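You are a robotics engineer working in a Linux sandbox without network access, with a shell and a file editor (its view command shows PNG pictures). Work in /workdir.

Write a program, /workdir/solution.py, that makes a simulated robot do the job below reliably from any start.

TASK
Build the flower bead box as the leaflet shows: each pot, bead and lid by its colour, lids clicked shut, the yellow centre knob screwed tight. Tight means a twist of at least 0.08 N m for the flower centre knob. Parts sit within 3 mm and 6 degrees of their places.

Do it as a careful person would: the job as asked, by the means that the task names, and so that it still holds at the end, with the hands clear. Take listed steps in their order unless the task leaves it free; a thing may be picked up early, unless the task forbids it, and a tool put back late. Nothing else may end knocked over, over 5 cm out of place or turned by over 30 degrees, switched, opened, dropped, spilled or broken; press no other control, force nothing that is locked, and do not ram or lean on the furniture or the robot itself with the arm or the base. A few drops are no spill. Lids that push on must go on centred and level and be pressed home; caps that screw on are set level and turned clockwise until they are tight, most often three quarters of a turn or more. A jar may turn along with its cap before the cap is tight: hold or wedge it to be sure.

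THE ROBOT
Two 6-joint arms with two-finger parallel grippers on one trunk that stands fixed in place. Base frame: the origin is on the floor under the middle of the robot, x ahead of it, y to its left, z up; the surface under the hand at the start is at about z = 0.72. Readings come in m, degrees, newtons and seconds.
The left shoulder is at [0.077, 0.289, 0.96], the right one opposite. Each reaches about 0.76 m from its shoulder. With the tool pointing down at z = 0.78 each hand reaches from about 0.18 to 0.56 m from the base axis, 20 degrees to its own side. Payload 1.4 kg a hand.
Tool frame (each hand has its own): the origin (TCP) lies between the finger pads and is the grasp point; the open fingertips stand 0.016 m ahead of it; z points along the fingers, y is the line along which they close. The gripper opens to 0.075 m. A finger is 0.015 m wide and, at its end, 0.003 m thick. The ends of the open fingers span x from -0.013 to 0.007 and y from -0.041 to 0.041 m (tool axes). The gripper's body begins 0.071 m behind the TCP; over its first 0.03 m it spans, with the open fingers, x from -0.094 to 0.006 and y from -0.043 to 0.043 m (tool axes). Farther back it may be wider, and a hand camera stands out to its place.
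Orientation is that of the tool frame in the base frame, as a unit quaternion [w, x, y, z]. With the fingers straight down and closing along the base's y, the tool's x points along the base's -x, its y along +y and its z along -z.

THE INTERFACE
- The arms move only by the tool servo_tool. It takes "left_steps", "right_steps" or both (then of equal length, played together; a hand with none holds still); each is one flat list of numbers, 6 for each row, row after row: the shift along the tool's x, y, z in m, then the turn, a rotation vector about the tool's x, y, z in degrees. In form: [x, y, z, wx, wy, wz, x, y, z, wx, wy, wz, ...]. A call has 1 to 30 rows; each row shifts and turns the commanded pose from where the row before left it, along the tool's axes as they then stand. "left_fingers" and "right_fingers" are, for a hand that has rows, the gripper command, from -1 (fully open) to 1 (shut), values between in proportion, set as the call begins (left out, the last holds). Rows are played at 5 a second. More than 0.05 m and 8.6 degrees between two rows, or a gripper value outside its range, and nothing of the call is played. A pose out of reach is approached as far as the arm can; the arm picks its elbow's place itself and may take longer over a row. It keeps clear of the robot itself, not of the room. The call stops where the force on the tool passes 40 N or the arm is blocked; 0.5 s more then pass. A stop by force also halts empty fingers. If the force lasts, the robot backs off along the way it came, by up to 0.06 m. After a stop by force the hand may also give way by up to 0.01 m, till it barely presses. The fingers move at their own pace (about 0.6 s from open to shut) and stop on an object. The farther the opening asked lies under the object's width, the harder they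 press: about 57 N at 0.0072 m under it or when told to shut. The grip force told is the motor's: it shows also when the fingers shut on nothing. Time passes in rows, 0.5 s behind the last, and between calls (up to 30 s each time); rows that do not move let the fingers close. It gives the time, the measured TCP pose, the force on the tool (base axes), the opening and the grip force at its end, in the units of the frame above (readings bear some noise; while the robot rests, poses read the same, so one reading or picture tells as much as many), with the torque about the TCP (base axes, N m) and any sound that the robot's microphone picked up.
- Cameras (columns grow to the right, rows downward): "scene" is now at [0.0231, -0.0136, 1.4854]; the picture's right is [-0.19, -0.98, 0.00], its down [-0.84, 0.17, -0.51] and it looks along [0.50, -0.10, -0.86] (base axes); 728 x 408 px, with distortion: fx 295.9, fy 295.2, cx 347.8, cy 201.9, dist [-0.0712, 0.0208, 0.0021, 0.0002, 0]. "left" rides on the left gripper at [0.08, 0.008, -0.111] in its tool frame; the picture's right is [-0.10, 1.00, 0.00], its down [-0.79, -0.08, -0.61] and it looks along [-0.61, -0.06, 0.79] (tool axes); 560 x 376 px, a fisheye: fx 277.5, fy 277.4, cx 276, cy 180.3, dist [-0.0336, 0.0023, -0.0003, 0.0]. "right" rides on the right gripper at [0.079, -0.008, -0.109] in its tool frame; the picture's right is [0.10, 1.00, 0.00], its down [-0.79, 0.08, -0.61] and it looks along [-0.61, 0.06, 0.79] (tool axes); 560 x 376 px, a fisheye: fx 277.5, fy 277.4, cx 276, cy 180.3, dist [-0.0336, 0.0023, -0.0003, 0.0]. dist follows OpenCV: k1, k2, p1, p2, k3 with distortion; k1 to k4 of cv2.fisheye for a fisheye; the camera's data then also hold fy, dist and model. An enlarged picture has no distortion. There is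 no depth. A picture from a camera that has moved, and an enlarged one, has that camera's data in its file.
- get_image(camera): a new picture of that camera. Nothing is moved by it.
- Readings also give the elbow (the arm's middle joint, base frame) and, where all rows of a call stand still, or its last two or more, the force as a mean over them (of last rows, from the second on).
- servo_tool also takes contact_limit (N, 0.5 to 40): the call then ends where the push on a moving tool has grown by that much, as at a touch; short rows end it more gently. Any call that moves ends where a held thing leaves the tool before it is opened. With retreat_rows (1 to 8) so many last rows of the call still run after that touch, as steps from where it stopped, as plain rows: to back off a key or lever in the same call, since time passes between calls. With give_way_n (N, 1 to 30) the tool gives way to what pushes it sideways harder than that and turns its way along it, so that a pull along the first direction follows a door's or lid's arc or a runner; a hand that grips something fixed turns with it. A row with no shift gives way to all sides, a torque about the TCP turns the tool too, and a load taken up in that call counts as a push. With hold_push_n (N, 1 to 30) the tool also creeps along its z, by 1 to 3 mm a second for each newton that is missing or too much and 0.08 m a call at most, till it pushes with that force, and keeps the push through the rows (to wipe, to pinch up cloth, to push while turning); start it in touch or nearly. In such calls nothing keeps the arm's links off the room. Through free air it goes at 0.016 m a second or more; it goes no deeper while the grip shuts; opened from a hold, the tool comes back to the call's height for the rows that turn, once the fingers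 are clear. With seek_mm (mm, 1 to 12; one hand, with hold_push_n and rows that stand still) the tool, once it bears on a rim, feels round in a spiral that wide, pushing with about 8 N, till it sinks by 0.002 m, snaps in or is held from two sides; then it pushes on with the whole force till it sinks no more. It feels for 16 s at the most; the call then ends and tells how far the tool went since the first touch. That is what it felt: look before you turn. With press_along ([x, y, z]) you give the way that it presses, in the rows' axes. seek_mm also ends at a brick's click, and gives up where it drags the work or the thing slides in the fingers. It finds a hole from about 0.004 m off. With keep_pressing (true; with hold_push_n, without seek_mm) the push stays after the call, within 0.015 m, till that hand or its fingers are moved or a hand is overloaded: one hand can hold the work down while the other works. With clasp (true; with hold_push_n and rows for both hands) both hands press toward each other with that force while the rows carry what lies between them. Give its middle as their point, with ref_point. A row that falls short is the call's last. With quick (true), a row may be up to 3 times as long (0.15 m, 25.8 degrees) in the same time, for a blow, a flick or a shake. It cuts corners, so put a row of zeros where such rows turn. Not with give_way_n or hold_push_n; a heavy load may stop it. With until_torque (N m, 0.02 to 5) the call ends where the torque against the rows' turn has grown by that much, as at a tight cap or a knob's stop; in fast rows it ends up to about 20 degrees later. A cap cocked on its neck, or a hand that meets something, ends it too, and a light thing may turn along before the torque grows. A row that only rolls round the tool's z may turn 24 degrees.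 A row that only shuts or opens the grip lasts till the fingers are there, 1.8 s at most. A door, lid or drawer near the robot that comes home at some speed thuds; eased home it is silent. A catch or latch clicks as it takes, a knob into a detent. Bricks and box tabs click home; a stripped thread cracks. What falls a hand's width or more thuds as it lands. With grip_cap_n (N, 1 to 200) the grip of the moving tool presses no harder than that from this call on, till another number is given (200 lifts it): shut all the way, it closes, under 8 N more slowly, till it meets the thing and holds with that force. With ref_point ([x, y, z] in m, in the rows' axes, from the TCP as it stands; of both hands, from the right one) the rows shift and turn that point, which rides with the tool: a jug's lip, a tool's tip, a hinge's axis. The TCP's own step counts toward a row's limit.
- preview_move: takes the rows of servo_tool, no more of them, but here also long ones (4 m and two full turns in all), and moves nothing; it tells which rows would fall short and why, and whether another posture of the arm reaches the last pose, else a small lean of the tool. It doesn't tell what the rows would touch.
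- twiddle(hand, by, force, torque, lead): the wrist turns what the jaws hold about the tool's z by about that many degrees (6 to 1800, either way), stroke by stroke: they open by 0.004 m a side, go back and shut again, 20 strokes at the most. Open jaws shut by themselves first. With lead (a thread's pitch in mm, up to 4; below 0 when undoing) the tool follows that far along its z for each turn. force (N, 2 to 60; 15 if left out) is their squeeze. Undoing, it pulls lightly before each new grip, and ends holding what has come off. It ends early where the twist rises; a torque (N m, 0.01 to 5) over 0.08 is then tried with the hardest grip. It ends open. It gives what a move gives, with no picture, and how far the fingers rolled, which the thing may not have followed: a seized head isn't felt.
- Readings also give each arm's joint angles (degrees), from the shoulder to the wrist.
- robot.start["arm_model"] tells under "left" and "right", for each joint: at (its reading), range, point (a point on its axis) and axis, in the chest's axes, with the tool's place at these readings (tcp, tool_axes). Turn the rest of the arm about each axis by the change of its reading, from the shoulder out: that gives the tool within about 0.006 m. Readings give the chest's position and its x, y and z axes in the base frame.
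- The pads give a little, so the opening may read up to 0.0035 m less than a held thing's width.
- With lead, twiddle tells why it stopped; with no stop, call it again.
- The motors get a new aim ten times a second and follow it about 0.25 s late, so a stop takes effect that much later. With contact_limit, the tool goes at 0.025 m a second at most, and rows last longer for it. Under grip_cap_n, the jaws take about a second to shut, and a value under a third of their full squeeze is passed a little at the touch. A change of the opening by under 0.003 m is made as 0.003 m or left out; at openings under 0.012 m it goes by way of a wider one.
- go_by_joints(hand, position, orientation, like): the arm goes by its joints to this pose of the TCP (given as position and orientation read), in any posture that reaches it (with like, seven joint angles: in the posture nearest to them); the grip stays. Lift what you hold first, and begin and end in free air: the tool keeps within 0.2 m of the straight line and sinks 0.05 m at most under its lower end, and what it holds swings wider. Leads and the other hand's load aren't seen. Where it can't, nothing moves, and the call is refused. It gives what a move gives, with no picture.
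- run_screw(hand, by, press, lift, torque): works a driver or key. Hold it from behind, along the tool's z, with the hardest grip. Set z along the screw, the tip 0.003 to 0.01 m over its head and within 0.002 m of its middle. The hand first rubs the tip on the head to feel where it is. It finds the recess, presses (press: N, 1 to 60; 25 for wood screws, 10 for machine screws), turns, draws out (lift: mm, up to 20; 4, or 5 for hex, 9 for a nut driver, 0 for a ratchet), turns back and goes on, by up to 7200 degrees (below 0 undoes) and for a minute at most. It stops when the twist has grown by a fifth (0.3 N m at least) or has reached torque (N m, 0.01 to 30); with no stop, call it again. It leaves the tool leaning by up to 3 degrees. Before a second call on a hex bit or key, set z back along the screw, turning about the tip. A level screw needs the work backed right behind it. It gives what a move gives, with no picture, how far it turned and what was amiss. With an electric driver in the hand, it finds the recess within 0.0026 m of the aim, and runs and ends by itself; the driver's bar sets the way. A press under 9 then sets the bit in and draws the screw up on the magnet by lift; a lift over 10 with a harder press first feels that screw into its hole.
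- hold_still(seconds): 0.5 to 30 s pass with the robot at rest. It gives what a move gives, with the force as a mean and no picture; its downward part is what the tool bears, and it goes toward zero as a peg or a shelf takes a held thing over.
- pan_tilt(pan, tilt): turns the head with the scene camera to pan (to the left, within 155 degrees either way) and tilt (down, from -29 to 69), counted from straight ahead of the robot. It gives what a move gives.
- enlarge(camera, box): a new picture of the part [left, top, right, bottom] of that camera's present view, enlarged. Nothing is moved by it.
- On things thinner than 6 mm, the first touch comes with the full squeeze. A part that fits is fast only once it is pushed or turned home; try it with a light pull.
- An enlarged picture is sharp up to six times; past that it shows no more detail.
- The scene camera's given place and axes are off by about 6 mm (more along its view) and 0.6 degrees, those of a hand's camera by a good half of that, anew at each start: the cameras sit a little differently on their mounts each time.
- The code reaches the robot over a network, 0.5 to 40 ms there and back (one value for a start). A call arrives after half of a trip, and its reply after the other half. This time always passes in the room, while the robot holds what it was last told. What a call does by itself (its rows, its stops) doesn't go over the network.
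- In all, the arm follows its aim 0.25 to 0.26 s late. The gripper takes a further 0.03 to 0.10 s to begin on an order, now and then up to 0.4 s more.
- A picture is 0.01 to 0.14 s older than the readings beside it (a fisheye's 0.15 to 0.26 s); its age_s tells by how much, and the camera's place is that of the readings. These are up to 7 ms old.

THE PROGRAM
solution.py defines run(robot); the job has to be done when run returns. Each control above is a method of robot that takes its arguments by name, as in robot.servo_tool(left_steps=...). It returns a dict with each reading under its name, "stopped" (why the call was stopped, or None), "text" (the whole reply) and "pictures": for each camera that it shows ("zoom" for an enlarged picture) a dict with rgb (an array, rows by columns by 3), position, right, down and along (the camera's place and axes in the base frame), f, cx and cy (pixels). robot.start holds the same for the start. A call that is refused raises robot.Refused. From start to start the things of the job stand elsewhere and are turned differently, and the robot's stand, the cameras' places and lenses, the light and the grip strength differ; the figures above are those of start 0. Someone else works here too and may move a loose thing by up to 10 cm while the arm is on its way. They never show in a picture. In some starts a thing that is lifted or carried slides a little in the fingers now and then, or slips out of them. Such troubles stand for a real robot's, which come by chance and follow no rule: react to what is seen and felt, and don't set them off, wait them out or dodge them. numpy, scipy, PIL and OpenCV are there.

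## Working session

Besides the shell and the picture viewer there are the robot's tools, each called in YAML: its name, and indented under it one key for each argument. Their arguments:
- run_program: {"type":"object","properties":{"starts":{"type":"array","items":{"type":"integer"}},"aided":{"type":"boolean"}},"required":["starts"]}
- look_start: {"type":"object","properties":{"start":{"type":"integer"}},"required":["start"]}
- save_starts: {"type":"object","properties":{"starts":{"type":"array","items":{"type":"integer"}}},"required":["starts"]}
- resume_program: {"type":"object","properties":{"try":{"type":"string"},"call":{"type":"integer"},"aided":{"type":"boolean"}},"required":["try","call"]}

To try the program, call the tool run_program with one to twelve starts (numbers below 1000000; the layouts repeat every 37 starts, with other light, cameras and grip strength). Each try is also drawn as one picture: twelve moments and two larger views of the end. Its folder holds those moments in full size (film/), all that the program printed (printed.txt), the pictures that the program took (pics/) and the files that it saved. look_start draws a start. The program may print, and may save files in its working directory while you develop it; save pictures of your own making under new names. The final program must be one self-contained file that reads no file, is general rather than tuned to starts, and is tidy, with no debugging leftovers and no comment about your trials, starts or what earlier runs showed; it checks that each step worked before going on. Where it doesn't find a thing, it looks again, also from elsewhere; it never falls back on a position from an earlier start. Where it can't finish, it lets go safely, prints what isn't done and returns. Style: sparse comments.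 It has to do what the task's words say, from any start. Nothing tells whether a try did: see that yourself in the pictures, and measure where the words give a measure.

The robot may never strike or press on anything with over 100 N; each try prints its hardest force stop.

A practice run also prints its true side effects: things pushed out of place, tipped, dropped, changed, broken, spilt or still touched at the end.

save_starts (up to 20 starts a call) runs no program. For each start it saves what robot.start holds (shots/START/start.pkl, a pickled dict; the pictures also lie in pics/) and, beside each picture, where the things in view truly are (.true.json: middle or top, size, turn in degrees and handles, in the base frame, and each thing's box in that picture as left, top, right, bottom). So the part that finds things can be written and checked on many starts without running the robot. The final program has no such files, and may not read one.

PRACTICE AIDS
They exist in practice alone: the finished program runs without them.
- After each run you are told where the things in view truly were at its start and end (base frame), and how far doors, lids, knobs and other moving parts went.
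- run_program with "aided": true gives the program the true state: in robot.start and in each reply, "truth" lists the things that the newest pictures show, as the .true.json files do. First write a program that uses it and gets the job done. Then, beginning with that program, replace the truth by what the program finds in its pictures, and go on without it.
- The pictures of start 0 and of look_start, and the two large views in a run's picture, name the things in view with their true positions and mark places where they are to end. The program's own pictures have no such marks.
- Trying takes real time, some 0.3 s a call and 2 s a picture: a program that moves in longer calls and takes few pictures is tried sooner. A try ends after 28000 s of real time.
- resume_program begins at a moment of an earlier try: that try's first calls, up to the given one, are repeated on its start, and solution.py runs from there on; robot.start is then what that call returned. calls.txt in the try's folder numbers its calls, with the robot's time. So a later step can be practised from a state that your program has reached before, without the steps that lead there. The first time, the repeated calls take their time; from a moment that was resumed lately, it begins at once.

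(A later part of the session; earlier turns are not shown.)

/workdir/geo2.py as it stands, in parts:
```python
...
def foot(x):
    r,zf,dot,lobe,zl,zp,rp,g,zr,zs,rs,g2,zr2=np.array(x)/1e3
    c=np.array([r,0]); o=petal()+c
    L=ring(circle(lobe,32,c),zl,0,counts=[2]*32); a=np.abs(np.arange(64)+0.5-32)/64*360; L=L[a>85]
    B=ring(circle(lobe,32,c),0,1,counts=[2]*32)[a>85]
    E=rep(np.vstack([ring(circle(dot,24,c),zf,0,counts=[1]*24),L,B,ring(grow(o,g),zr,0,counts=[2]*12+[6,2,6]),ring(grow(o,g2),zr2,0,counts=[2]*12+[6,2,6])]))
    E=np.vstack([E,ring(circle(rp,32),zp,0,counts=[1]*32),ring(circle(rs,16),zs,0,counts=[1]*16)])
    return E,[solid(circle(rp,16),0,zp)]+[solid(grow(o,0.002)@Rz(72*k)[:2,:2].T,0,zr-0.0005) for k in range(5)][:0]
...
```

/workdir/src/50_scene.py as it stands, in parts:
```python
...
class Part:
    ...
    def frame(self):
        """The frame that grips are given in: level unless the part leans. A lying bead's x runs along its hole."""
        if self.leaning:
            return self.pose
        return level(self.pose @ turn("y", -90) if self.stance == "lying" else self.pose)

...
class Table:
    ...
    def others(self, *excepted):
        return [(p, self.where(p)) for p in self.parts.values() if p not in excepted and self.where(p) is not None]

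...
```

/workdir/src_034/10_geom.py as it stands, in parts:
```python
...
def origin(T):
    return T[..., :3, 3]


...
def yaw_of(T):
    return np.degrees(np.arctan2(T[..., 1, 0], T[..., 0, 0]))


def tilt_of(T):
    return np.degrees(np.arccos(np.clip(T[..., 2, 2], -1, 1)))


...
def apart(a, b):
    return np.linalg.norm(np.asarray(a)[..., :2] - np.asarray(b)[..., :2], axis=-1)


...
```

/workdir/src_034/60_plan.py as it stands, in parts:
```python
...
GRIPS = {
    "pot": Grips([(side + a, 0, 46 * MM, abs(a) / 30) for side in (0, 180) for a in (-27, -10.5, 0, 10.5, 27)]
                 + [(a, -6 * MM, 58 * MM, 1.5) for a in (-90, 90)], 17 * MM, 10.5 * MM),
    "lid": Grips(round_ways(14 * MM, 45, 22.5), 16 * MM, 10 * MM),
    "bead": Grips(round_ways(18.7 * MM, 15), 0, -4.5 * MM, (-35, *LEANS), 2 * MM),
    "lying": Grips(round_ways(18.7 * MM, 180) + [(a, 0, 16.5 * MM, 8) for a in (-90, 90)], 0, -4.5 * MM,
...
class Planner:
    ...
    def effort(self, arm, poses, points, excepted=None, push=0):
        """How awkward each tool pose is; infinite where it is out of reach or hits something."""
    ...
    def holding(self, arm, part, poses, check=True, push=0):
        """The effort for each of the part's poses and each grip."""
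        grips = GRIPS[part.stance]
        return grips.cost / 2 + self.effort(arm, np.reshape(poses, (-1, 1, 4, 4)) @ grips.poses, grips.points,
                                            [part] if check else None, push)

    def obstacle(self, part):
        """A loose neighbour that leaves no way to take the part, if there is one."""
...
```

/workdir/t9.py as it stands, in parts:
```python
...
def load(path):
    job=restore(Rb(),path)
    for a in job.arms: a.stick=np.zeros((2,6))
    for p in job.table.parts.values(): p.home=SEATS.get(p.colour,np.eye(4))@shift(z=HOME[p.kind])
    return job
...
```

```bash
cd /workdir; cat src/20_shapes.py; cat t28.py t9.py drv10.py drv11.py; for s in 309 310 311 312; do echo == $s; grep -n "lost\|TROUBLE\|DROP" runs/037_start$s/printed.txt | grep -i "lid" | head -40; done
```

```text
# ---------------------------------------------------------------- shapes

def line(points, step, closed=False, outward=None):
    """Edge samples: place, direction, and the normal of a face that must be in view (or zero)."""
    rows = []
    ends = np.roll(points, -1, 0) if closed else points[1:]
    for i, (a, b) in enumerate(zip(points, ends)):
        n = max(1, int(round(np.linalg.norm(b - a) / step)))
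        face = np.zeros(3) if outward is None else outward[i]
        rows += [np.r_[a + (b - a) * (k + 0.5) / n, unit(b - a), face] for k in range(n)]
    return np.array(rows)


def ring(outline, z, side=0, step=2 * MM):
    """A level edge; side 1 where its wall faces the eye, -1 where it faces away, 0 all round."""
    return line(lift(outline, z), step, True, side * lift(normals(outline), 0))


def moved(E, T):
    return np.c_[apply(T, E[:, :3]), E[:, 3:6] @ T[:3, :3].T, E[:, 6:9] @ T[:3, :3].T]


class Shape:
    def __init__(self, edges, bodies=(), hides=None, skin=None):
        self.fixed, self.skin = np.vstack(edges), skin  # skin: points that show the part's colour
        self.bodies = [planes(b) for b in bodies]
        self.corners = np.vstack(bodies) if bodies else None
        self.solids = self.bodies if hides is None else [planes(b) for b in hides]

    def edges(self, eye):
        return self.fixed

    def solids_at(self, T):
        return [s @ inv(T) for s in self.solids]

    def distance(self, T, points):
        local = apply(inv(T), points.reshape(-1, 3))
        near = np.min([(local @ b[:, :3].T + b[:, 3]).max(1) for b in self.bodies], 0)
        return near.reshape(points.shape[:-1])


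class Bead(Shape):
    """A barrel: its outline moves with the eye. The origin is its middle."""

    def __init__(self, waist=9.63 * MM, flat=6.18 * MM, half=8.24 * MM, mouth=3.54 * MM):
        self.ends = [line(lift(circle(r, 24), half), 1, True) for r in (flat, mouth)]
        self.ends.append(line(lift(circle(flat, 24), -half), 1, True, lift(normals(circle(1, 24)), -0.8)))
        body = np.vstack([lift(circle(flat, 12), half, -half), lift(circle(waist, 12), half / 3, -half / 3)])
        super().__init__(self.ends, [body], [], lift(circle(4.5 * MM, 12), 0, half / 2))
        self.half = half
        self.radii = np.array([waist, waist, half / np.sqrt(1 - (flat / waist) ** 2)])

    def edges(self, eye):
        e = eye / self.radii
        u = unit(np.cross(e, [0.3, 0.9, 0.1]))
        basis = np.array([u, np.cross(unit(e), u)]) * np.sqrt(1 - 1 / (e @ e))
        rim = (circle(1, 48) @ basis + e / (e @ e)) * self.radii
        E = np.c_[rim, unit(np.roll(rim, -1, 0) - np.roll(rim, 1, 0)), np.zeros((48, 3))]
        from_side = np.vstack([self.ends[2], moved(self.ends[2], turn("x", 180))])
        ends = self.fixed if abs(eye[2]) > 2 * self.half else from_side
        return np.vstack([moved(ends, turn("x", 180 * (eye[2] < 0))), E[np.abs(rim[:, 2]) < 0.95 * self.half]])


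ARC = np.radians(np.arange(-6, 7) * 21)
PETAL = np.vstack([np.c_[np.cos(ARC), np.sin(ARC)] * 23, [[-35, 5], [-35, -5]]]) * MM
SEATS = {c: turn("z", 72 * i) @ shift(59 * MM, 0, 11 * MM) for i, c in enumerate(COLOURS)}


def make_pot(height=24 * MM, wall=3.08 * MM):
    edges = [ring(PETAL, height), ring(grow(PETAL, -wall), height), ring(PETAL, 1 * MM, 1)]
    return Shape(edges, [lift(PETAL, 0, height)], skin=lift(grow(PETAL, -2 * wall), height, height / 2))


def make_lid(top=7.5 * MM, under=6.4 * MM, gem=23 * MM, table=4.46 * MM):
    edges = [ring(PETAL, top, -1), ring(PETAL, under, 1), ring(circle(table, 8), gem, step=1 * MM)]
    stone = np.vstack([lift(circle(7.5 * MM, 8), top, 19 * MM), lift(circle(table, 8), gem)])
    return Shape(edges, [lift(PETAL, 0, top), stone], skin=lift(grow(PETAL, -4 * MM), top))


def make_knob(flange=28.1 * MM, thick=2.9 * MM, top=18.2 * MM, grip=15.2 * MM, wave=0.8 * MM):
    lobes = circle(grip + wave * np.cos(np.arange(80) * np.pi / 4), 80)
    edges = [ring(circle(flange), thick), ring(circle(flange), 0, 1), ring(lobes, top)]
    return Shape(edges, [lift(circle(flange, 16), 0, thick), lift(circle(grip + wave, 16), thick, top)],
                 [lift(circle(grip, 16), thick, top)], lift(circle(grip, 16), thick, top))


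def make_foot():
    lobe = np.vstack([ring(circle(33.1 * MM), 9 * MM, step=3 * MM), ring(circle(33.1 * MM), 2 * MM, 1, 3 * MM)])
    seat = np.vstack([ring(circle(11.9 * MM, 24), 11 * MM), lobe[lobe[:, 0] > -3 * MM],
                      ring(grow(PETAL, 3.4 * MM), 16.9 * MM, step=4 * MM),
                      ring(grow(PETAL, 1.85 * MM), 17.35 * MM, step=4 * MM)])
    spots = [T @ shift(z=-11 * MM) for T in SEATS.values()]
    edges = [moved(seat, T) for T in spots] + [ring(circle(12 * MM), 39.6 * MM), ring(circle(3 * MM, 16), 49.7 * MM)]
    post = [lift(circle(12 * MM, 16), 0, 39.6 * MM), lift(circle(4 * MM, 8), 39.6 * MM, 49.7 * MM)]
    return Shape(edges, post + [apply(T, lift(circle(33 * MM, 12), 0, 17 * MM)) for T in spots], post,
                 lift(circle(9 * MM, 12), 20 * MM, 30 * MM))


def make_fingertips(gap):
    lines = (((4, 0, 16), (-4, 0, 16), 1), ((-8, 0, 12), (-20, 0, -3), 2),
             ((7, 3.54, 12), (7, 6.38, -4), 1.4), ((7, 1.7, 16.1), (7, 2.7, 16.1), 0.25))
    return Shape([line((np.array([a, b]) * MM + [0, gap / 2, 0]) * [1, side, 1], step * MM)
                  for a, b, step in lines for side in (1, -1)])


def finger(gap, side):
    """Points on one finger, in the tool frame, from its tip to its base."""
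    points = []
    for s in (0, 3, 7, 12, 18, 26, 36, 48, 62, 77):
        for k in np.linspace(0, 1, 3 + s // 10):
            x = 7 - k * (11 + min(s, 4) + 0.8 * s)
            points += [(x, y, 16 - s) for y in (0, 3 + s * (0.2 + 0.22 * k * min(s / 40, 1)))]
    return (np.array(points) * MM + [0, gap / 2, 0]) * [1, side, 1]


def hand_points(gap):
    body = itertools.product((-96, -44, 6), (-68, 0, 68), (-71, -85, -100))
    camera = itertools.product((62, 100), (-18, 18), (-98, -140))
    motor = lift(circle(38, 8) + [-44, 0], -130, -170, -210)
    return np.vstack([finger(gap, 1), finger(gap, -1), np.vstack([*body, *camera, motor]) * MM])


SHAPES = {"pot": make_pot(), "lid": make_lid(), "bead": Bead(), "knob": make_knob(), "foot": make_foot()}
from t23 import *
run='035_start303'; job=load(f'runs/{run}/ck_thebluepot.pkl'); t=job.table
P=[pk(run,n)[0] for n in range(100,106)]
t0=time.time(); F=t.find_loose(P,t.loose()); print(time.time()-t0)
for p,T in F.items(): p.put(T,True); print(p,origin(T),round(tilt_of(T)))
p=t.parts['pot','teal']; lib.log=print
print(job.plan.obstacle(p))
job.plan.route(p,job.foot.pose@p.home@turn('z',[0]),True)
g=GRIPS['pot']
for a in job.arms:
    c=job.plan.holding(a,p,p.frame)[0]; print(a.hand,np.isfinite(c).sum(),[(g.yaw[i],g.lean[i],c[i].round(1)) for i in np.argsort(c)[:5]])
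from lib import *
import lib
src=open('dbg.py').read()
exec(src[src.index('def restore'):])
class Rb: pass
def load(path):
    job=restore(Rb(),path)
    for a in job.arms: a.stick=np.zeros((2,6))
    for p in job.table.parts.values(): p.home=SEATS.get(p.colour,np.eye(4))@shift(z=HOME[p.kind])
    return job
if __name__=='__main__':
  for s in (46,55):
    job=load(f'runs/025_start{s}/ck_findingtheparts.pkl'); t=job.table
    print(s,'front',t.front,'foot',origin(t.foot.pose),[(str(p),origin(T)[:2].round(3).tolist()) for p,T in t.others() if T[0,3]<0.33])
    p=t.parts['bead','purple']; keep=p.pose
    x = min(0.335, t.front - 0.098) if t.front > 0.385 else t.front + 0.068
    job.plan.site=shift(x,0,0.72)
    for xx in (keep[0,3],0.175,0.17,0.165,0.16):
        p.pose=placed(keep,[xx,keep[1,3],keep[2,3]]); t0=time.time()
        print(xx,'obstacle',job.plan.obstacle(p),round(time.time()-t0,2))
        try: job.plan.route(p,job.plan.spots_for(p),False)
        except Trouble as e: print(e)

RESUME = '/workdir/runs/035_start303/ck_thebluepot.pkl'
T0 = time.time()
def run(robot):
    robot = Counted(robot)
    job = restore(robot, RESUME)
    try:
        for arm in job.arms: arm.aim = None
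        job.recover()
        job.fit(job.table.parts['pot', 'teal'])
        print('fitted')
    except (Trouble, robot.Refused) as trouble:
        print("Stopped: %s." % trouble)
    except Exception:
        print(traceback.format_exc()[-900:]); log(traceback.format_exc())
    finally:
        job.let_go()

T0 = time.time()
KINDS = ("pot", "lid", "knob", "bead")
class Dropper(Job):
    dropped = set(); skipped = set(); rng = None
    def pick(self, arm, part, grip):
        ok = super().pick(arm, part, grip)
        if ok and part.kind in KINDS and self.site is not None and part not in self.dropped:
            self.dropped.add(part)
            rng = self.rng
            for _ in range(200):
                loose = [T for p, T in self.table.others(part, self.foot) if p.fitted is None]
                a = rng.uniform(0, 2 * np.pi); d = np.array([np.cos(a), np.sin(a), 0])
                if loose and rng.random() < 0.5 and part.kind != "bead":
                    p = origin(loose[rng.integers(len(loose))]) + d * rng.uniform(0.012, 0.04)
                else:
                    p = origin(self.foot.pose) + d * 0.105 * np.sqrt(rng.random())
                way = unit(np.r_[(p - origin(arm.pose))[:2], 0])
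                goal = shift(*(p - origin(arm.pose @ arm.held))[:2]) @ arm.pose
                goal[2, 3] = self.floor(arm)
                a, b = shift(*-way * 0.03) @ goal, shift(*way * 0.03) @ goal
                if min(arm.room(arm.joints(a)), arm.room(arm.joints(b))) > 8 and min(a[0, 3], b[0, 3]) > 0.26:
                    arm.travel(a, self.floor(arm), 0.025)
                    log("DROP", part, p)
                    arm.move(b, 0.025, gap=arm.gap + 0.015)
                    arm.set_gap(0)
                    raise Trouble("test drop")
        return ok
    def undone(self):
        return [u for u in super().undone() if u[0] not in self.skipped]
def run(robot):
    robot = Counted(robot)
    job = Dropper(robot)
    job.rng = np.random.default_rng(int(abs(robot.start['left_position'][0]) * 1e5))
    failures, upset = collections.Counter(), False
    try:
        while job.undone():
            name, step = job.undone()[0]
            log("STEP", name, "real", round(time.time() - T0), "cpu", round(time.process_time()))
            try:
                job.plan.whim = 1.5 * max(failures[name] - 1, 0)
                if upset:
                    job.recover()
                    log("TRUTH", [(t['name'][-4:], t['centre'], t['tilt']) for t in robot.enlarge(camera='scene', box=[150, 100, 600, 330]).get('truth', []) if t['tilt'] > 3])
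                    checkpoint(job, "after%d" % robot.n)
                else:
                    step()
                    checkpoint(job, name.replace(" ", ""))
                upset = False
            except Trouble as trouble:
                if 'test' not in str(trouble): print("%s: %s" % (name, trouble))
                log("TROUBLE", trouble)
                failures[name] += 1
                upset = True
                if failures[name] > 3:
                    print("SKIP", name)
                    job.skipped.add(name)
                    if 'pot' in name: job.skipped.update([name.replace('pot', 'bead'), name.replace('pot', 'lid')])
                    if failures[name] > 6: raise
        print("end")
    except (Trouble, robot.Refused) as trouble:
        print("Stopped: %s." % trouble)
    except Exception:
        print(traceback.format_exc()[-900:]); log(traceback.format_exc())
    finally:
        job.let_go()
== 309
== 310
== 311
== 312
```

```bash
cd /workdir; ls runs/037_start309 | head -80; cat lg.sh; cat t23.py; cat vw.py
```

```text
calls.txt
ck_after1013.pkl
ck_after1026.pkl
ck_after1039.pkl
ck_after1069.pkl
ck_after1082.pkl
ck_after1095.pkl
ck_after1115.pkl
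ck_after1147.pkl
ck_after1155.pkl
ck_after1163.pkl
ck_after1171.pkl
ck_after1199.pkl
ck_after158.pkl
ck_after230.pkl
ck_after302.pkl
ck_after370.pkl
ck_after438.pkl
ck_after481.pkl
ck_after508.pkl
ck_after556.pkl
ck_after604.pkl
ck_after636.pkl
ck_after644.pkl
ck_after652.pkl
ck_after660.pkl
ck_after690.pkl
ck_after854.pkl
ck_after924.pkl
ck_after998.pkl
ck_findingtheparts.pkl
ck_thebluebead.pkl
ck_thebluepot.pkl
ck_thefoot.pkl
ck_theknob.pkl
ck_theorangebead.pkl
ck_theorangelid.pkl
ck_theorangepot.pkl
ck_thepurplepot.pkl
ck_theredlid.pkl
ck_theredpot.pkl
ck_thetealbead.pkl
ck_thetealpot.pkl
film
film.png
fits.pkl
log.txt
p001.pkl
p002.pkl
p003.pkl
p004.pkl
p005.pkl
p006.pkl
p007.pkl
p008.pkl
p009.pkl
p010.pkl
p011.pkl
p012.pkl
p013.pkl
p014.pkl
p015.pkl
p016.pkl
p017.pkl
p018.pkl
p019.pkl
p020.pkl
p021.pkl
p022.pkl
p023.pkl
p024.pkl
p025.pkl
p026.pkl
p027.pkl
p028.pkl
p029.pkl
p030.pkl
p031.pkl
p032.pkl
p033.pkl
#!/bin/bash
# lg.sh RUN FROM TO [extra filter]
awk -v a=${2:-0} -v b=${3:-99999} '$1>=a && $1<=b' runs/$1*/log.txt | grep -v -E "${4:-settle|nudge|learn|in hand|see }|drift|joints allow[^|]*$|stops so far: [0-9]+, the hardest at [0-9]+ N$|CHECKPOINT" | cut -c1-170
from t9 import *
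lib.log=lambda *a:None; lib.show=lambda *a:None
def pk(run,n):
    d=pickle.load(open(f'runs/{run}/p{n:03d}.pkl','rb')); d['rgb']=cv2.imdecode(d['png'],1); C=Picture(d,d['white']); C.pose=d['pose']; return C,d
if __name__=='__main__':
    run='033_start58'; job=load(f'runs/{run}/ck_thebluebead.pkl'); t=job.table; ims=[]
    for n in list(range(126,132))+list(range(133,139)):
        C,d=pk(run,n); print(n,[(p.round(3).tolist(),round(a*1e4,1)) for p,a in t.patches(C,'teal')])
    for n in (125,129,130,131,132): C,d=pk(run,n); ims+=[C.rgb]
    print([(x['name'],x['centre']) for x in pk(run,132)[1]['truth'] if 'bead' in x['name']] if isinstance(pk(run,132)[1]['truth'],list) else pk(run,132)[1]['truth'])
    C,d=pk(run,130); ims.append(np.dstack([C.mask('teal')*255]*3))
    save(ims,3,w=560)
from lib import *
import lib
def load(run,n):
    d=pickle.load(open(f'/workdir/runs/{run}/p{n:03d}.pkl','rb')); d['rgb']=cv2.imdecode(d['png'],1)
    C=Picture(d,d['white']); C.pose=d['pose']; C.blockers=list(d['blockers']); C.d=d; C.n=n; return C
def fits(run):
    out=[]; f=open(f'/workdir/runs/{run}/fits.pkl','rb')
    while True:
        try: out.append(pickle.load(f))
        except EOFError: return out
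def view(run,ns,cols=3,w=520,marks=True):
    F=fits(run); ims=[]
    for n in ns:
        C=load(run,n); im=cv2.resize(C.rgb,None,fx=2,fy=2,interpolation=cv2.INTER_CUBIC)
        im=(255*(im/255/ (np.percentile(im,99.5)/255)).clip(0,1)**0.8).astype(np.uint8)
        for tag,k,T,q in F:
            if k==n and marks:
                kind=tag.split()[-1]; kind='foot' if kind not in SHAPES else kind
                draw(C,SHAPES[kind],T,2,im,(255,255,0) if kind!='foot' else (0,255,0))
        cv2.putText(im,str(n),(10,50),0,1.6,(255,255,255),3); ims.append(im)
    save(ims,min(cols,len(ims)),w=w)
if __name__=='__main__':
    a=sys.argv; view(a[1],[int(x) for x in a[3:]],*[int(x) for x in a[2].split(':')])
```

```bash
cd /workdir; for s in 309 310 311 312; do echo == $s; grep -n "STEP the .* lid\|lost .* lid\|TROUBLE\|TRUTH\|CHECKPOINT after" runs/037_start$s/log.txt | awk '/STEP the .* lid/{f=1} f' | cut -c1-210 | head -70; done
```

```text
== 309
1515:1266 STEP the red lid real 1879 cpu 130
1533:1298 TROUBLE test drop
1534:1298 STEP the red lid real 1930 cpu 131
1536:1298   see lost red lid p278 q 0.544 [285.9   4.6 748. ] yaw 16.1 tilt 1.4
1546:1309 TRUTH [('bead', [0.281, -0.064, 0.743], 180), ('bead', [0.347, 0.027, 0.743], 180), ('bead', [0.338, -0.08, 0.754], 57), (' lid', [0.323, -0.049, 0.772], 27)]
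1547:1309 CHECKPOINT after924 call 924
1548:1309 STEP the red lid real 1959 cpu 135
1629:1367 STEP the purple lid real 2104 cpu 137
1657:1395 TROUBLE test drop
1658:1395 STEP the purple lid real 2146 cpu 138
1660:1395   see lost purple lid p296 q 0.621 [286.4 -62.1 743.6] yaw -16.5 tilt 15.9
1670:1406 TRUTH [('bead', [0.281, -0.064, 0.743], 180), ('bead', [0.347, 0.027, 0.743], 180), ('bead', [0.341, -0.073, 0.744], 59), (' lid', [0.285, -0.139, 0.73], 156)]
1671:1406 CHECKPOINT after998 call 998
1672:1406 STEP the purple lid real 2171 cpu 143
1677:1418 TROUBLE the purple lid is not where it was
1678:1418 STEP the purple lid real 2196 cpu 159
1688:1445 TRUTH [('bead', [0.281, -0.064, 0.743], 180), ('bead', [0.347, 0.027, 0.743], 180), ('bead', [0.341, -0.073, 0.744], 59), (' lid', [0.285, -0.139, 0.73], 156)]
1689:1445 CHECKPOINT after1013 call 1013
1690:1445 STEP the purple lid real 2235 cpu 163
1695:1456 TROUBLE the purple lid is not where it was
1696:1456 STEP the purple lid real 2260 cpu 179
1706:1480 TRUTH [('bead', [0.281, -0.064, 0.743], 180), ('bead', [0.347, 0.027, 0.743], 180), ('bead', [0.341, -0.073, 0.744], 59), (' lid', [0.285, -0.139, 0.73], 156)]
1707:1480 CHECKPOINT after1026 call 1026
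1708:1480 STEP the purple lid real 2295 cpu 183
1713:1492 TROUBLE the purple lid is not where it was
1714:1492 STEP the blue lid real 2319 cpu 199
1724:1516 TRUTH [('bead', [0.281, -0.064, 0.743], 180), ('bead', [0.347, 0.027, 0.743], 180), ('bead', [0.341, -0.073, 0.744], 59), (' lid', [0.285, -0.139, 0.73], 156)]
1725:1516 CHECKPOINT after1039 call 1039
1726:1516 STEP the blue lid real 2368 cpu 204
1750:1548 TROUBLE test drop
1751:1548 STEP the blue lid real 2417 cpu 204
1753:1548   see lost blue lid p327 q 0.612 [291.5 105.1 718.6] yaw 33.0 tilt 14.4
1765:1559 TRUTH [('bead', [0.281, -0.064, 0.743], 180), ('bead', [0.347, 0.027, 0.743], 180), ('bead', [0.341, -0.073, 0.744], 59), (' lid', [0.276, 0.099, 0.73], 143), (' lid', [0.285, -0.139, 0.73], 156)]
1766:1559 CHECKPOINT after1069 call 1069
1767:1559 STEP the blue lid real 2455 cpu 212
1772:1574 TROUBLE no way to bring the blue lid
1773:1574 STEP the blue lid real 2481 cpu 228
1785:1598 TRUTH [('bead', [0.281, -0.064, 0.743], 180), ('bead', [0.347, 0.027, 0.743], 180), ('bead', [0.341, -0.073, 0.744], 59), (' lid', [0.276, 0.099, 0.73], 143), (' lid', [0.285, -0.139, 0.73], 156)]
1786:1598 CHECKPOINT after1082 call 1082
1787:1598 STEP the blue lid real 2526 cpu 235
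1792:1612 TROUBLE the blue lid is not where it was
1793:1612 STEP the blue lid real 2550 cpu 251
1804:1635 TRUTH [('bead', [0.281, -0.064, 0.743], 180), ('bead', [0.347, 0.027, 0.743], 180), ('bead', [0.341, -0.073, 0.744], 59), (' lid', [0.276, 0.099, 0.73], 143), (' lid', [0.285, -0.139, 0.73], 156)]
1805:1635 CHECKPOINT after1095 call 1095
1806:1635 STEP the blue lid real 2589 cpu 255
1819:1668 TROUBLE the blue lid is not where it was
1820:1668 STEP the teal lid real 2635 cpu 271
1831:1681 TRUTH [('bead', [0.281, -0.064, 0.743], 180), ('bead', [0.347, 0.027, 0.743], 180), ('bead', [0.341, -0.073, 0.744], 59), (' lid', [0.276, 0.101, 0.73], 143), (' lid', [0.285, -0.139, 0.73], 156)]
1832:1681 CHECKPOINT after1115 call 1115
1833:1681 STEP the teal lid real 2660 cpu 276
1861:1712 TROUBLE test drop
1862:1712 STEP the teal lid real 2700 cpu 276
1864:1712   see lost teal lid p359 q 0.524 [ 598.8 -403.8  723.9] yaw 100.8 tilt 4.3
1875:1721 TRUTH [('bead', [0.281, -0.064, 0.743], 180), ('bead', [0.347, 0.027, 0.743], 180), ('bead', [0.341, -0.073, 0.744], 59), (' lid', [0.566, -0.361, 0.742], 11), (' lid', [0.276, 0.101, 0.73], 143), (' 
1876:1721 CHECKPOINT after1147 call 1147
1877:1721 STEP the teal lid real 2735 cpu 284
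1878:1721 TROUBLE no way to bring the teal lid
1879:1721 STEP the teal lid real 2736 cpu 284
1891:1721 TRUTH [('bead', [0.281, -0.064, 0.743], 180), ('bead', [0.347, 0.027, 0.743], 180), ('bead', [0.341, -0.073, 0.744], 59), (' lid', [0.566, -0.361, 0.742], 11), (' lid', [0.276, 0.101, 0.73], 143), (' 
1892:1721 CHECKPOINT after1155 call 1155
1893:1721 STEP the teal lid real 2767 cpu 295
1894:1721 TROUBLE no way to bring the teal lid
1895:1721 STEP the teal lid real 2768 cpu 295
1907:1721 TRUTH [('bead', [0.281, -0.064, 0.743], 180), ('bead', [0.347, 0.027, 0.743], 180), ('bead', [0.341, -0.073, 0.744], 59), (' lid', [0.566, -0.361, 0.742], 11), (' lid', [0.276, 0.101, 0.73], 143), (' 
1908:1721 CHECKPOINT after1163 call 1163
1909:1721 STEP the teal lid real 2799 cpu 306
1910:1721 TROUBLE no way to bring the teal lid
1911:1721 STEP the orange lid real 2799 cpu 307
1923:1721 TRUTH [('bead', [0.281, -0.064, 0.743], 180), ('bead', [0.347, 0.027, 0.743], 180), ('bead', [0.341, -0.073, 0.744], 59), (' lid', [0.566, -0.361, 0.742], 11), (' lid', [0.276, 0.101, 0.73], 143), (' 
1924:1721 CHECKPOINT after1171 call 1171
== 310
2050:2073 STEP the red lid real 3154 cpu 212
2063:2079 TRUTH [('bead', [0.348, 0.032, 0.74], 118), ('bead', [0.339, -0.056, 0.755], 129), ('bead', [0.264, -0.03, 0.743], 180), ('bead', [0.264, 0.039, 0.743], 180), (' lid', [0.381, 0.051, 0.742], 60)]
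2064:2079 CHECKPOINT after1406 call 1406
2065:2079 STEP the red lid real 3173 cpu 217
2083:2104 TROUBLE test drop
2084:2104 STEP the red lid real 3204 cpu 217
2086:2104   see lost red lid p398 q 0.301 [ 548.2 -136.6  729.5] yaw 29.3 tilt 11.1
2099:2115 TRUTH [('bead', [0.348, 0.032, 0.74], 118), ('bead', [0.339, -0.056, 0.755], 129), ('bead', [0.264, -0.03, 0.743], 180), ('bead', [0.264, 0.039, 0.743], 180), (' lid', [0.499, -0.184, 0.743], 13), (' 
2100:2115 CHECKPOINT after1433 call 1433
2101:2115 STEP the red lid real 3234 cpu 225
2102:2115 TROUBLE no way to bring the red lid
2103:2115 STEP the red lid real 3234 cpu 225
2116:2115 TRUTH [('bead', [0.348, 0.032, 0.74], 118), ('bead', [0.339, -0.056, 0.755], 129), ('bead', [0.264, -0.03, 0.743], 180), ('bead', [0.264, 0.039, 0.743], 180), (' lid', [0.499, -0.184, 0.743], 13), (' 
2117:2115 CHECKPOINT after1441 call 1441
2118:2115 STEP the red lid real 3254 cpu 233
2119:2115 TROUBLE no way to bring the red lid
2120:2115 STEP the red lid real 3254 cpu 233
2133:2115 TRUTH [('bead', [0.348, 0.032, 0.74], 118), ('bead', [0.339, -0.056, 0.755], 129), ('bead', [0.264, -0.03, 0.743], 180), ('bead', [0.264, 0.039, 0.743], 180), (' lid', [0.499, -0.184, 0.743], 13), (' 
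2134:2115 CHECKPOINT after1449 call 1449
2135:2115 STEP the red lid real 3277 cpu 240
2136:2115 TROUBLE no way to bring the red lid
2137:2115 STEP the purple lid real 3278 cpu 241
2150:2115 TRUTH [('bead', [0.348, 0.032, 0.74], 118), ('bead', [0.339, -0.056, 0.755], 129), ('bead', [0.264, -0.03, 0.743], 180), ('bead', [0.264, 0.039, 0.743], 180), (' lid', [0.499, -0.184, 0.743], 13), (' 
2151:2115 CHECKPOINT after1457 call 1457
2152:2115 STEP the purple lid real 3299 cpu 248
2174:2173 TROUBLE test drop
2175:2173 STEP the purple lid real 3334 cpu 248
2177:2173   see lost purple lid p426 q 0.408 [ 530.5 -255.9  741.7] yaw -22.0 tilt 9.2
2190:2182 TRUTH [('bead', [0.348, 0.032, 0.74], 118), ('bead', [0.339, -0.056, 0.755], 129), ('bead', [0.264, -0.03, 0.743], 180), ('bead', [0.264, 0.039, 0.743], 180), (' lid', [0.499, -0.184, 0.743], 13), (' 
2191:2182 CHECKPOINT after1486 call 1486
2192:2182 STEP the purple lid real 3369 cpu 259
2197:2200 TROUBLE no way to bring the purple lid
2198:2200 STEP the purple lid real 3393 cpu 272
2211:2224 TRUTH [('bead', [0.348, 0.032, 0.74], 118), ('bead', [0.339, -0.056, 0.755], 129), ('bead', [0.264, -0.03, 0.743], 180), ('bead', [0.264, 0.039, 0.743], 180), (' lid', [0.499, -0.184, 0.743], 13), (' 
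2212:2224 CHECKPOINT after1501 call 1501
2213:2224 STEP the purple lid real 3439 cpu 283
2214:2224 TROUBLE no way to bring the purple lid
2215:2224 STEP the purple lid real 3439 cpu 283
2228:2224 TRUTH [('bead', [0.348, 0.032, 0.74], 118), ('bead', [0.339, -0.056, 0.755], 129), ('bead', [0.264, -0.03, 0.743], 180), ('bead', [0.264, 0.039, 0.743], 180), (' lid', [0.499, -0.184, 0.743], 13), (' 
2229:2224 CHECKPOINT after1509 call 1509
2230:2224 STEP the purple lid real 3464 cpu 293
2231:2224 TROUBLE no way to bring the purple lid
2232:2224 STEP the blue lid real 3464 cpu 293
2245:2224 TRUTH [('bead', [0.348, 0.032, 0.74], 118), ('bead', [0.339, -0.056, 0.755], 129), ('bead', [0.264, -0.03, 0.743], 180), ('bead', [0.264, 0.039, 0.743], 180), (' lid', [0.499, -0.184, 0.743], 13), (' 
2246:2224 CHECKPOINT after1517 call 1517
2247:2224 STEP the blue lid real 3489 cpu 302
2273:2284 TROUBLE test drop
2274:2284 STEP the blue lid real 3532 cpu 303
2276:2284   see lost blue lid p455 q 0.748 [ 534.1 -190.2  726.3] yaw 25.8 tilt 0.6
2290:2293 TRUTH [('bead', [0.348, 0.032, 0.74], 118), ('bead', [0.339, -0.056, 0.755], 129), ('bead', [0.264, -0.03, 0.743], 180), ('bead', [0.264, 0.039, 0.743], 180), (' lid', [0.499, -0.184, 0.743], 13), (' 
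2291:2293 CHECKPOINT after1548 call 1548
2292:2293 STEP the blue lid real 3572 cpu 317
2293:2293 TROUBLE no way to bring the blue lid
2294:2293 STEP the blue lid real 3572 cpu 317
2308:2293 TRUTH [('bead', [0.348, 0.032, 0.74], 118), ('bead', [0.339, -0.056, 0.755], 129), ('bead', [0.264, -0.03, 0.743], 180), ('bead', [0.264, 0.039, 0.743], 180), (' lid', [0.499, -0.184, 0.743], 13), (' 
2309:2293 CHECKPOINT after1556 call 1556
2310:2293 STEP the blue lid real 3602 cpu 330
2311:2293 TROUBLE no way to bring the blue lid
2312:2293 STEP the blue lid real 3602 cpu 330
2326:2293 TRUTH [('bead', [0.348, 0.032, 0.74], 118), ('bead', [0.339, -0.056, 0.755], 129), ('bead', [0.264, -0.03, 0.743], 180), ('bead', [0.264, 0.039, 0.743], 180), (' lid', [0.499, -0.184, 0.743], 13), (' 
2327:2293 CHECKPOINT after1564 call 1564
2328:2293 STEP the blue lid real 3635 cpu 343
2354:2367 TROUBLE the fingers did not close on the blue lid
2355:2367 STEP the teal lid real 3675 cpu 354
2368:2378 TRUTH [('bead', [0.348, 0.032, 0.74], 118), ('bead', [0.339, -0.056, 0.755], 129), ('bead', [0.264, -0.03, 0.743], 180), ('bead', [0.264, 0.039, 0.743], 180), (' lid', [0.499, -0.184, 0.743], 13), (' 
2369:2378 CHECKPOINT after1591 call 1591
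2370:2378 STEP the teal lid real 3706 cpu 364
2400:2418 TROUBLE test drop
2401:2418 STEP the teal lid real 3753 cpu 365
2403:2418   see lost teal lid p485 q 0.447 [314.2  57.3 750.8] yaw -10.9 tilt 0.7
== 311
1688:1311 STEP the purple lid real 2026 cpu 167
1705:1321 TRUTH []
1706:1321 CHECKPOINT after940 call 940
1707:1321 STEP the purple lid real 2043 cpu 169
1725:1347 TROUBLE test drop
1726:1347 STEP the purple lid real 2083 cpu 170
1728:1347   see lost purple lid p304 q 0.505 [363.3  -6.6 749.7] yaw -14.8 tilt 4.3
1745:1358 TRUTH [(' lid', [0.381, -0.04, 0.738], 13)]
1746:1358 CHECKPOINT after967 call 967
1747:1358 STEP the purple lid real 2117 cpu 176
1748:1358 TROUBLE no way to bring the purple lid
1749:1358 STEP the purple lid real 2117 cpu 176
1766:1358 TRUTH [(' lid', [0.381, -0.04, 0.738], 13)]
1767:1358 CHECKPOINT after975 call 975
1768:1358 STEP the purple lid real 2134 cpu 181
1769:1358 TROUBLE no way to bring the purple lid
1770:1358 STEP the purple lid real 2134 cpu 182
1787:1358 TRUTH [(' lid', [0.381, -0.04, 0.738], 13)]
1788:1358 CHECKPOINT after983 call 983
1789:1358 STEP the purple lid real 2150 cpu 187
1800:1405 TROUBLE the purple lid is not where it was
1801:1405 STEP the blue lid real 2192 cpu 202
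1818:1416 TRUTH [(' lid', [0.381, -0.04, 0.738], 13)]
1819:1416 CHECKPOINT after1002 call 1002
1820:1416 STEP the blue lid real 2226 cpu 207
1838:1442 TROUBLE test drop
1839:1442 STEP the blue lid real 2261 cpu 207
1841:1442   see lost blue lid p334 q 0.388 [ 428.6 -227.6  731.9] yaw 16.4 tilt 10.7
1862:1451 TRUTH [(' lid', [0.452, -0.227, 0.747], 35), (' lid', [0.381, -0.04, 0.738], 13)]
1863:1451 CHECKPOINT after1029 call 1029
1864:1451 STEP the blue lid real 2309 cpu 226
1865:1451 TROUBLE no way to bring the blue lid
1866:1451 STEP the blue lid real 2309 cpu 226
1886:1451 TRUTH [(' lid', [0.452, -0.227, 0.747], 35), (' lid', [0.381, -0.04, 0.738], 13)]
1887:1451 CHECKPOINT after1037 call 1037
1888:1451 STEP the blue lid real 2349 cpu 240
1889:1451 TROUBLE no way to bring the blue lid
1890:1451 STEP the blue lid real 2349 cpu 241
1909:1451 TRUTH [(' lid', [0.452, -0.227, 0.747], 35), (' lid', [0.381, -0.04, 0.738], 13)]
1910:1451 CHECKPOINT after1045 call 1045
1911:1451 STEP the blue lid real 2385 cpu 252
1912:1451 TROUBLE no way to bring the blue lid
1913:1451 STEP the teal lid real 2385 cpu 253
1932:1451 TRUTH [(' lid', [0.452, -0.227, 0.747], 35), (' lid', [0.381, -0.04, 0.738], 13)]
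1933:1451 CHECKPOINT after1053 call 1053
1934:1451 STEP the teal lid real 2417 cpu 264
1962:1540 TROUBLE test drop
1963:1540 STEP the teal lid real 2463 cpu 265
1965:1540   see lost teal lid p362 q 0.35 [ 443.5 -207.1  742.5] yaw -7.0 tilt 6.6
1985:1549 TRUTH [(' lid', [0.452, -0.227, 0.747], 35), (' lid', [0.381, -0.04, 0.738], 13)]
1986:1549 CHECKPOINT after1085 call 1085
1987:1549 STEP the teal lid real 2510 cpu 280
2106:1638 STEP the orange lid real 2698 cpu 284
2134:1668 TROUBLE test drop
2135:1668 STEP the orange lid real 2750 cpu 285
2137:1668   see lost orange lid p383 q 0.34 [ 426.9 -460.   702.5] yaw -33.9 tilt 5.9
2154:1678 TRUTH [(' lid', [0.434, -0.439, 0.743], 53), (' lid', [0.456, -0.229, 0.745], 44), (' lid', [0.381, -0.04, 0.738], 13)]
2155:1678 CHECKPOINT after1178 call 1178
2156:1678 STEP the orange lid real 2792 cpu 297
2178:1721 TROUBLE the fingers did not close on the orange lid
2179:1721 STEP the orange lid real 2843 cpu 313
2198:1731 TRUTH [(' lid', [0.439, -0.434, 0.744], 49), (' lid', [0.456, -0.228, 0.745], 44), (' lid', [0.381, -0.04, 0.738], 13)]
2199:1731 CHECKPOINT after1203 call 1203
2200:1731 STEP the orange lid real 2891 cpu 329
2201:1731 TROUBLE no way to bring the orange lid
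2202:1731 STEP the orange lid real 2892 cpu 330
2220:1731 TRUTH [(' lid', [0.439, -0.434, 0.744], 49), (' lid', [0.456, -0.228, 0.745], 44), (' lid', [0.381, -0.04, 0.738], 13)]
2221:1731 CHECKPOINT after1211 call 1211
2222:1731 STEP the orange lid real 2925 cpu 342
2227:1767 TROUBLE the orange lid is not where it was
== 312
2041:1718 STEP the red lid real 3105 cpu 168
2064:1744 TRUTH []
2065:1744 CHECKPOINT after1244 call 1244
2066:1744 STEP the red lid real 3156 cpu 170
2086:1770 TROUBLE test drop
2087:1770 STEP the red lid real 3191 cpu 170
2089:1770   see lost red lid p331 q 0.534 [404.   24.  774.6] yaw 13.9 tilt 3.1
2103:1782 TRUTH [(' lid', [0.387, -0.095, 0.736], 143)]
2104:1782 CHECKPOINT after1273 call 1273
2105:1782 STEP the red lid real 3218 cpu 175
2133:1839 TROUBLE the fingers did not close on the red lid
2134:1839 STEP the red lid real 3329 cpu 204
2148:1850 TRUTH [(' lid', [0.389, -0.095, 0.736], 143)]
2149:1850 CHECKPOINT after1302 call 1302
2150:1850 STEP the red lid real 3356 cpu 208
2155:1861 TROUBLE the red lid is not where it was
2156:1861 STEP the red lid real 3378 cpu 222
2170:1884 TRUTH [(' lid', [0.389, -0.095, 0.736], 143)]
2171:1884 CHECKPOINT after1315 call 1315
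2172:1884 STEP the red lid real 3418 cpu 227
2195:1908 TROUBLE the fingers did not close on the red lid
2196:1908 STEP the purple lid real 3448 cpu 227
2210:1918 TRUTH [(' lid', [0.39, -0.095, 0.736], 143)]
2211:1918 CHECKPOINT after1341 call 1341
2212:1918 STEP the purple lid real 3468 cpu 231
2230:1942 TROUBLE test drop
2231:1942 STEP the purple lid real 3495 cpu 232
2233:1942   see lost purple lid p365 q 0.301 [ 521.1 -128.9  738.7] yaw -28.0 tilt 1.2
2247:1952 TRUTH [(' lid', [0.39, -0.095, 0.736], 143), (' lid', [0.449, -0.17, 0.743], 13)]
2248:1952 CHECKPOINT after1368 call 1368
2249:1952 STEP the purple lid real 3522 cpu 239
2250:1952 TROUBLE no way to bring the purple lid
2251:1952 STEP the purple lid real 3522 cpu 239
2265:1952 TRUTH [(' lid', [0.39, -0.095, 0.736], 143), (' lid', [0.449, -0.17, 0.743], 13)]
2266:1952 CHECKPOINT after1376 call 1376
2267:1952 STEP the purple lid real 3543 cpu 246
2268:1952 TROUBLE no way to bring the purple lid
2269:1952 STEP the purple lid real 3544 cpu 246
2283:1952 TRUTH [(' lid', [0.39, -0.095, 0.736], 143), (' lid', [0.449, -0.17, 0.743], 13)]
2284:1952 CHECKPOINT after1384 call 1384
2285:1952 STEP the purple lid real 3565 cpu 254
2286:1952 TROUBLE no way to bring the purple lid
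2287:1952 STEP the blue lid real 3565 cpu 254
2301:1952 TRUTH [(' lid', [0.39, -0.095, 0.736], 143), (' lid', [0.449, -0.17, 0.743], 13)]
2302:1952 CHECKPOINT after1392 call 1392
2303:1952 STEP the blue lid real 3586 cpu 261
2322:2024 TROUBLE test drop
2323:2024 STEP the blue lid real 3661 cpu 275
2325:2024   see lost blue lid p393 q 0.667 [449.4  79.3 743.4] yaw 73.0 tilt 4.5
2339:2035 TRUTH [(' lid', [0.39, -0.095, 0.736], 143), (' lid', [0.437, 0.02, 0.778], 18), (' lid', [0.495, -0.195, 0.736], 143)]
2340:2035 CHECKPOINT after1419 call 1419
2341:2035 STEP the blue lid real 3694 cpu 285
2342:2035 TROUBLE no way to bring the blue lid
2343:2035 STEP the blue lid real 3694 cpu 286
2357:2035 TRUTH [(' lid', [0.39, -0.095, 0.736], 143), (' lid', [0.437, 0.02, 0.778], 18), (' lid', [0.495, -0.195, 0.736], 143)]
2358:2035 CHECKPOINT after1427 call 1427
2359:2035 STEP the blue lid real 3721 cpu 296
2360:2035 TROUBLE no way to bring the blue lid
2361:2035 STEP the blue lid real 3721 cpu 296
2375:2035 TRUTH [(' lid', [0.39, -0.095, 0.736], 143), (' lid', [0.437, 0.02, 0.778], 18), (' lid', [0.495, -0.195, 0.736], 143)]
2376:2035 CHECKPOINT after1435 call 1435
2377:2035 STEP the blue lid real 3748 cpu 307
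2378:2035 TROUBLE no way to bring the blue lid
2379:2035 STEP the teal lid real 3748 cpu 308
2393:2035 TRUTH [(' lid', [0.39, -0.095, 0.736], 143), (' lid', [0.437, 0.02, 0.778], 18), (' lid', [0.495, -0.195, 0.736], 143)]
2394:2035 CHECKPOINT after1443 call 1443
2395:2035 STEP the teal lid real 3774 cpu 317
2417:2107 TROUBLE test drop
2418:2107 STEP the teal lid real 3806 cpu 318
2420:2107   see lost teal lid p421 q 0.311 [406.9 104.6 732.9] yaw 161.4 tilt 5.0
```

```bash
cd /workdir; cat > t29.py <<'EOF'
from t23 import *
cases=[(309,1147,'teal'),(310,1433,'red'),(311,967,'purple'),(312,1368,'purple'),(312,1419,'blue'),(311,1029,'blue')]
for s,n,c in cases:
    job=load(f'runs/037_start{s}/ck_after{n}.pkl'); t=job.table; p=t.parts['lid',c]
    print('==',s,n,c,'foot',origin(t.foot.pose).round(3), 'front',round(t.front,3))
    for q,T in t.others():
        if q.fitted is None and apart(origin(T),origin(p.pose))<0.1: print('   ',q,origin(T).round(3),round(tilt_of(T)),round(yaw_of(T)))
    g=GRIPS['lid']
    print('   obstacle',job.plan.obstacle(p))
    for a in job.arms:
        c1=job.plan.holding(a,p,p.frame)[0]; c2=job.plan.holding(a,p,p.frame,False)[0]
        c3=job.plan.effort(a,p.frame@g.poses,g.points,[q for q,_ in t.others()])
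        print('   ',a.hand,np.isfinite(c1).sum(),np.isfinite(c2).sum(),np.isfinite(c3).sum())
EOF
python3 t29.py; cat lib.py | head -40
```

```text
== 309 1147 teal foot [ 0.333 -0.029  0.72 ] front 0.461
    purple bead [ 0.34  -0.079  0.749] 57 -17
    teal lid [0.292 0.006 0.741] 30 137
    pink foot [ 0.333 -0.029  0.72 ] 0 -72
   obstacle None
    left 0 10 10
    right 0 12 12
== 310 1433 red foot [ 0.299 -0.001  0.72 ] front 0.393
    red lid [0.335 0.056 0.717] 38 74
    orange lid [ 0.365 -0.001  0.745] 48 2
    pink foot [ 0.299 -0.001  0.72 ] 0 73
   obstacle None
    left 0 42 2
    right 0 42 6
== 311 967 purple foot [0.305 0.    0.72 ] front 0.403
    purple lid [0.376 0.002 0.735] 41 2
    pink foot [0.305 0.    0.72 ] 0 -70
   obstacle None
    left 0 60 48
    right 0 62 52
== 312 1368 purple foot [0.431 0.013 0.726] front 0.363
    red lid [ 0.398 -0.1    0.746] 39 -34
    purple lid [ 0.454 -0.044  0.757] 61 -84
    pink foot [0.431 0.013 0.726] 0 -144
   obstacle None
    left 0 62 36
    right 0 54 34
== 312 1419 blue foot [0.431 0.014 0.726] front 0.363
    purple lid [ 0.453 -0.043  0.759] 62 -84
    blue lid [0.467 0.021 0.735] 16 26
    pink foot [0.431 0.014 0.726] 0 -144
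   obstacle None
    left 0 52 50
    right 0 14 14
== 311 1029 blue foot [0.305 0.    0.72 ] front 0.403
    purple lid [0.361 0.002 0.758] 18 -7
    blue lid [0.332 0.059 0.734] 37 81
    pink foot [0.305 0.    0.72 ] 0 -71
   obstacle None
    left 0 42 40
    right 0 42 40
import glob,pickle,sys,time,os
from PIL import Image
import numpy as np
np.set_printoptions(precision=4,suppress=True,linewidth=200)
for _f in sorted(glob.glob('/workdir/src/*.py')): exec(compile(open(_f).read(),_f,'exec'))
def log(*a): print(*a)
def draw(C,shape,T,s=2,im=None,col=(255,255,0)):
    if im is None: im=cv2.resize(C.rgb,None,fx=s,fy=s,interpolation=cv2.INTER_CUBIC)
    for u in C.project(apply(T,C.edges(shape,T)[:,:3])): cv2.circle(im,(int((u[0]+0.5)*s*4-2),int((u[1]+0.5)*s*4-2)),4,col,-1,cv2.LINE_AA,2)
    return im
def save(ims,cols=None,out='/workdir/m.png',w=None):
    if w: ims=[cv2.resize(i,(w,int(w*i.shape[0]/i.shape[1])),interpolation=cv2.INTER_AREA) for i in ims]
    cols=cols or len(ims); h=max(i.shape[0] for i in ims); w=max(i.shape[1] for i in ims)
    W=np.zeros((h*((len(ims)+cols-1)//cols),w*cols,3),np.uint8)
    for k,i in enumerate(ims): W[k//cols*h:k//cols*h+i.shape[0],k%cols*w:k%cols*w+i.shape[1]]=i
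    Image.fromarray(W).save(out)
def shapefit(make,x0,free,pics,Ts,slack=(0.02,0.02,0.02,10,10,10),rounds=6,reach=1.5e-3):
    """alternates pose fits and a joint linearised step on shape parameters (edge counts may vary)"""
    x=np.array(x0,float); Ts=list(Ts); T0=list(Ts)
    for it in range(rounds):
        sh=make(x); H=np.eye(len(free))*0.3; g=np.zeros(len(free)); qs=[]; rs=[]
        for i,C in enumerate(pics):
            Ts[i],q=C.fit(sh,Ts[i],reach if it<rounds-2 else reach/4,slack,T0[i]); qs.append(q)
            E,uv,n,w=C.last; T=Ts[i]; P=apply(T,E[:,:3]); now=C.project(P); r=((uv-now)*n).sum(1); rs.append(np.sqrt((w*r*r).sum()/w.sum()))
            G=np.stack([((C.project(P+1e-5*d)-now)*n).sum(1)*1e5 for d in np.eye(3)],1); J=np.c_[G,np.cross(P-origin(T),G)]
            eye=apply(inv(T),C.eye); A=sh.edges(eye); idx=[np.argmin(np.abs(A-e).sum(1)) for e in E]; S=[]
            for k in free:
                y=x.copy(); y[k]+=1e-4; B=make(y).edges(eye); S.append((((B-A)[idx,:3]@T[:3,:3].T)*G).sum(1)/1e-4 if len(A)==len(B) else 0*r)
            S=np.array(S).T; JJ=(J.T*w)@J+np.diag(1/np.r_[slack[:3],np.radians(slack[3:])]**2); JS=(J.T*w)@S
            H+=(S.T*w)@S-JS.T@np.linalg.solve(JJ,JS); g+=S.T@(w*r)-JS.T@np.linalg.solve(JJ,J.T@(w*r))*0
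        x[free]+=np.linalg.solve(H,g)
    print('x',x.round(2),'sd',np.sqrt(np.diag(np.linalg.inv(H))).round(2),'q',np.round(qs,2),'rms',np.round(rs,2))
    return x,Ts
```

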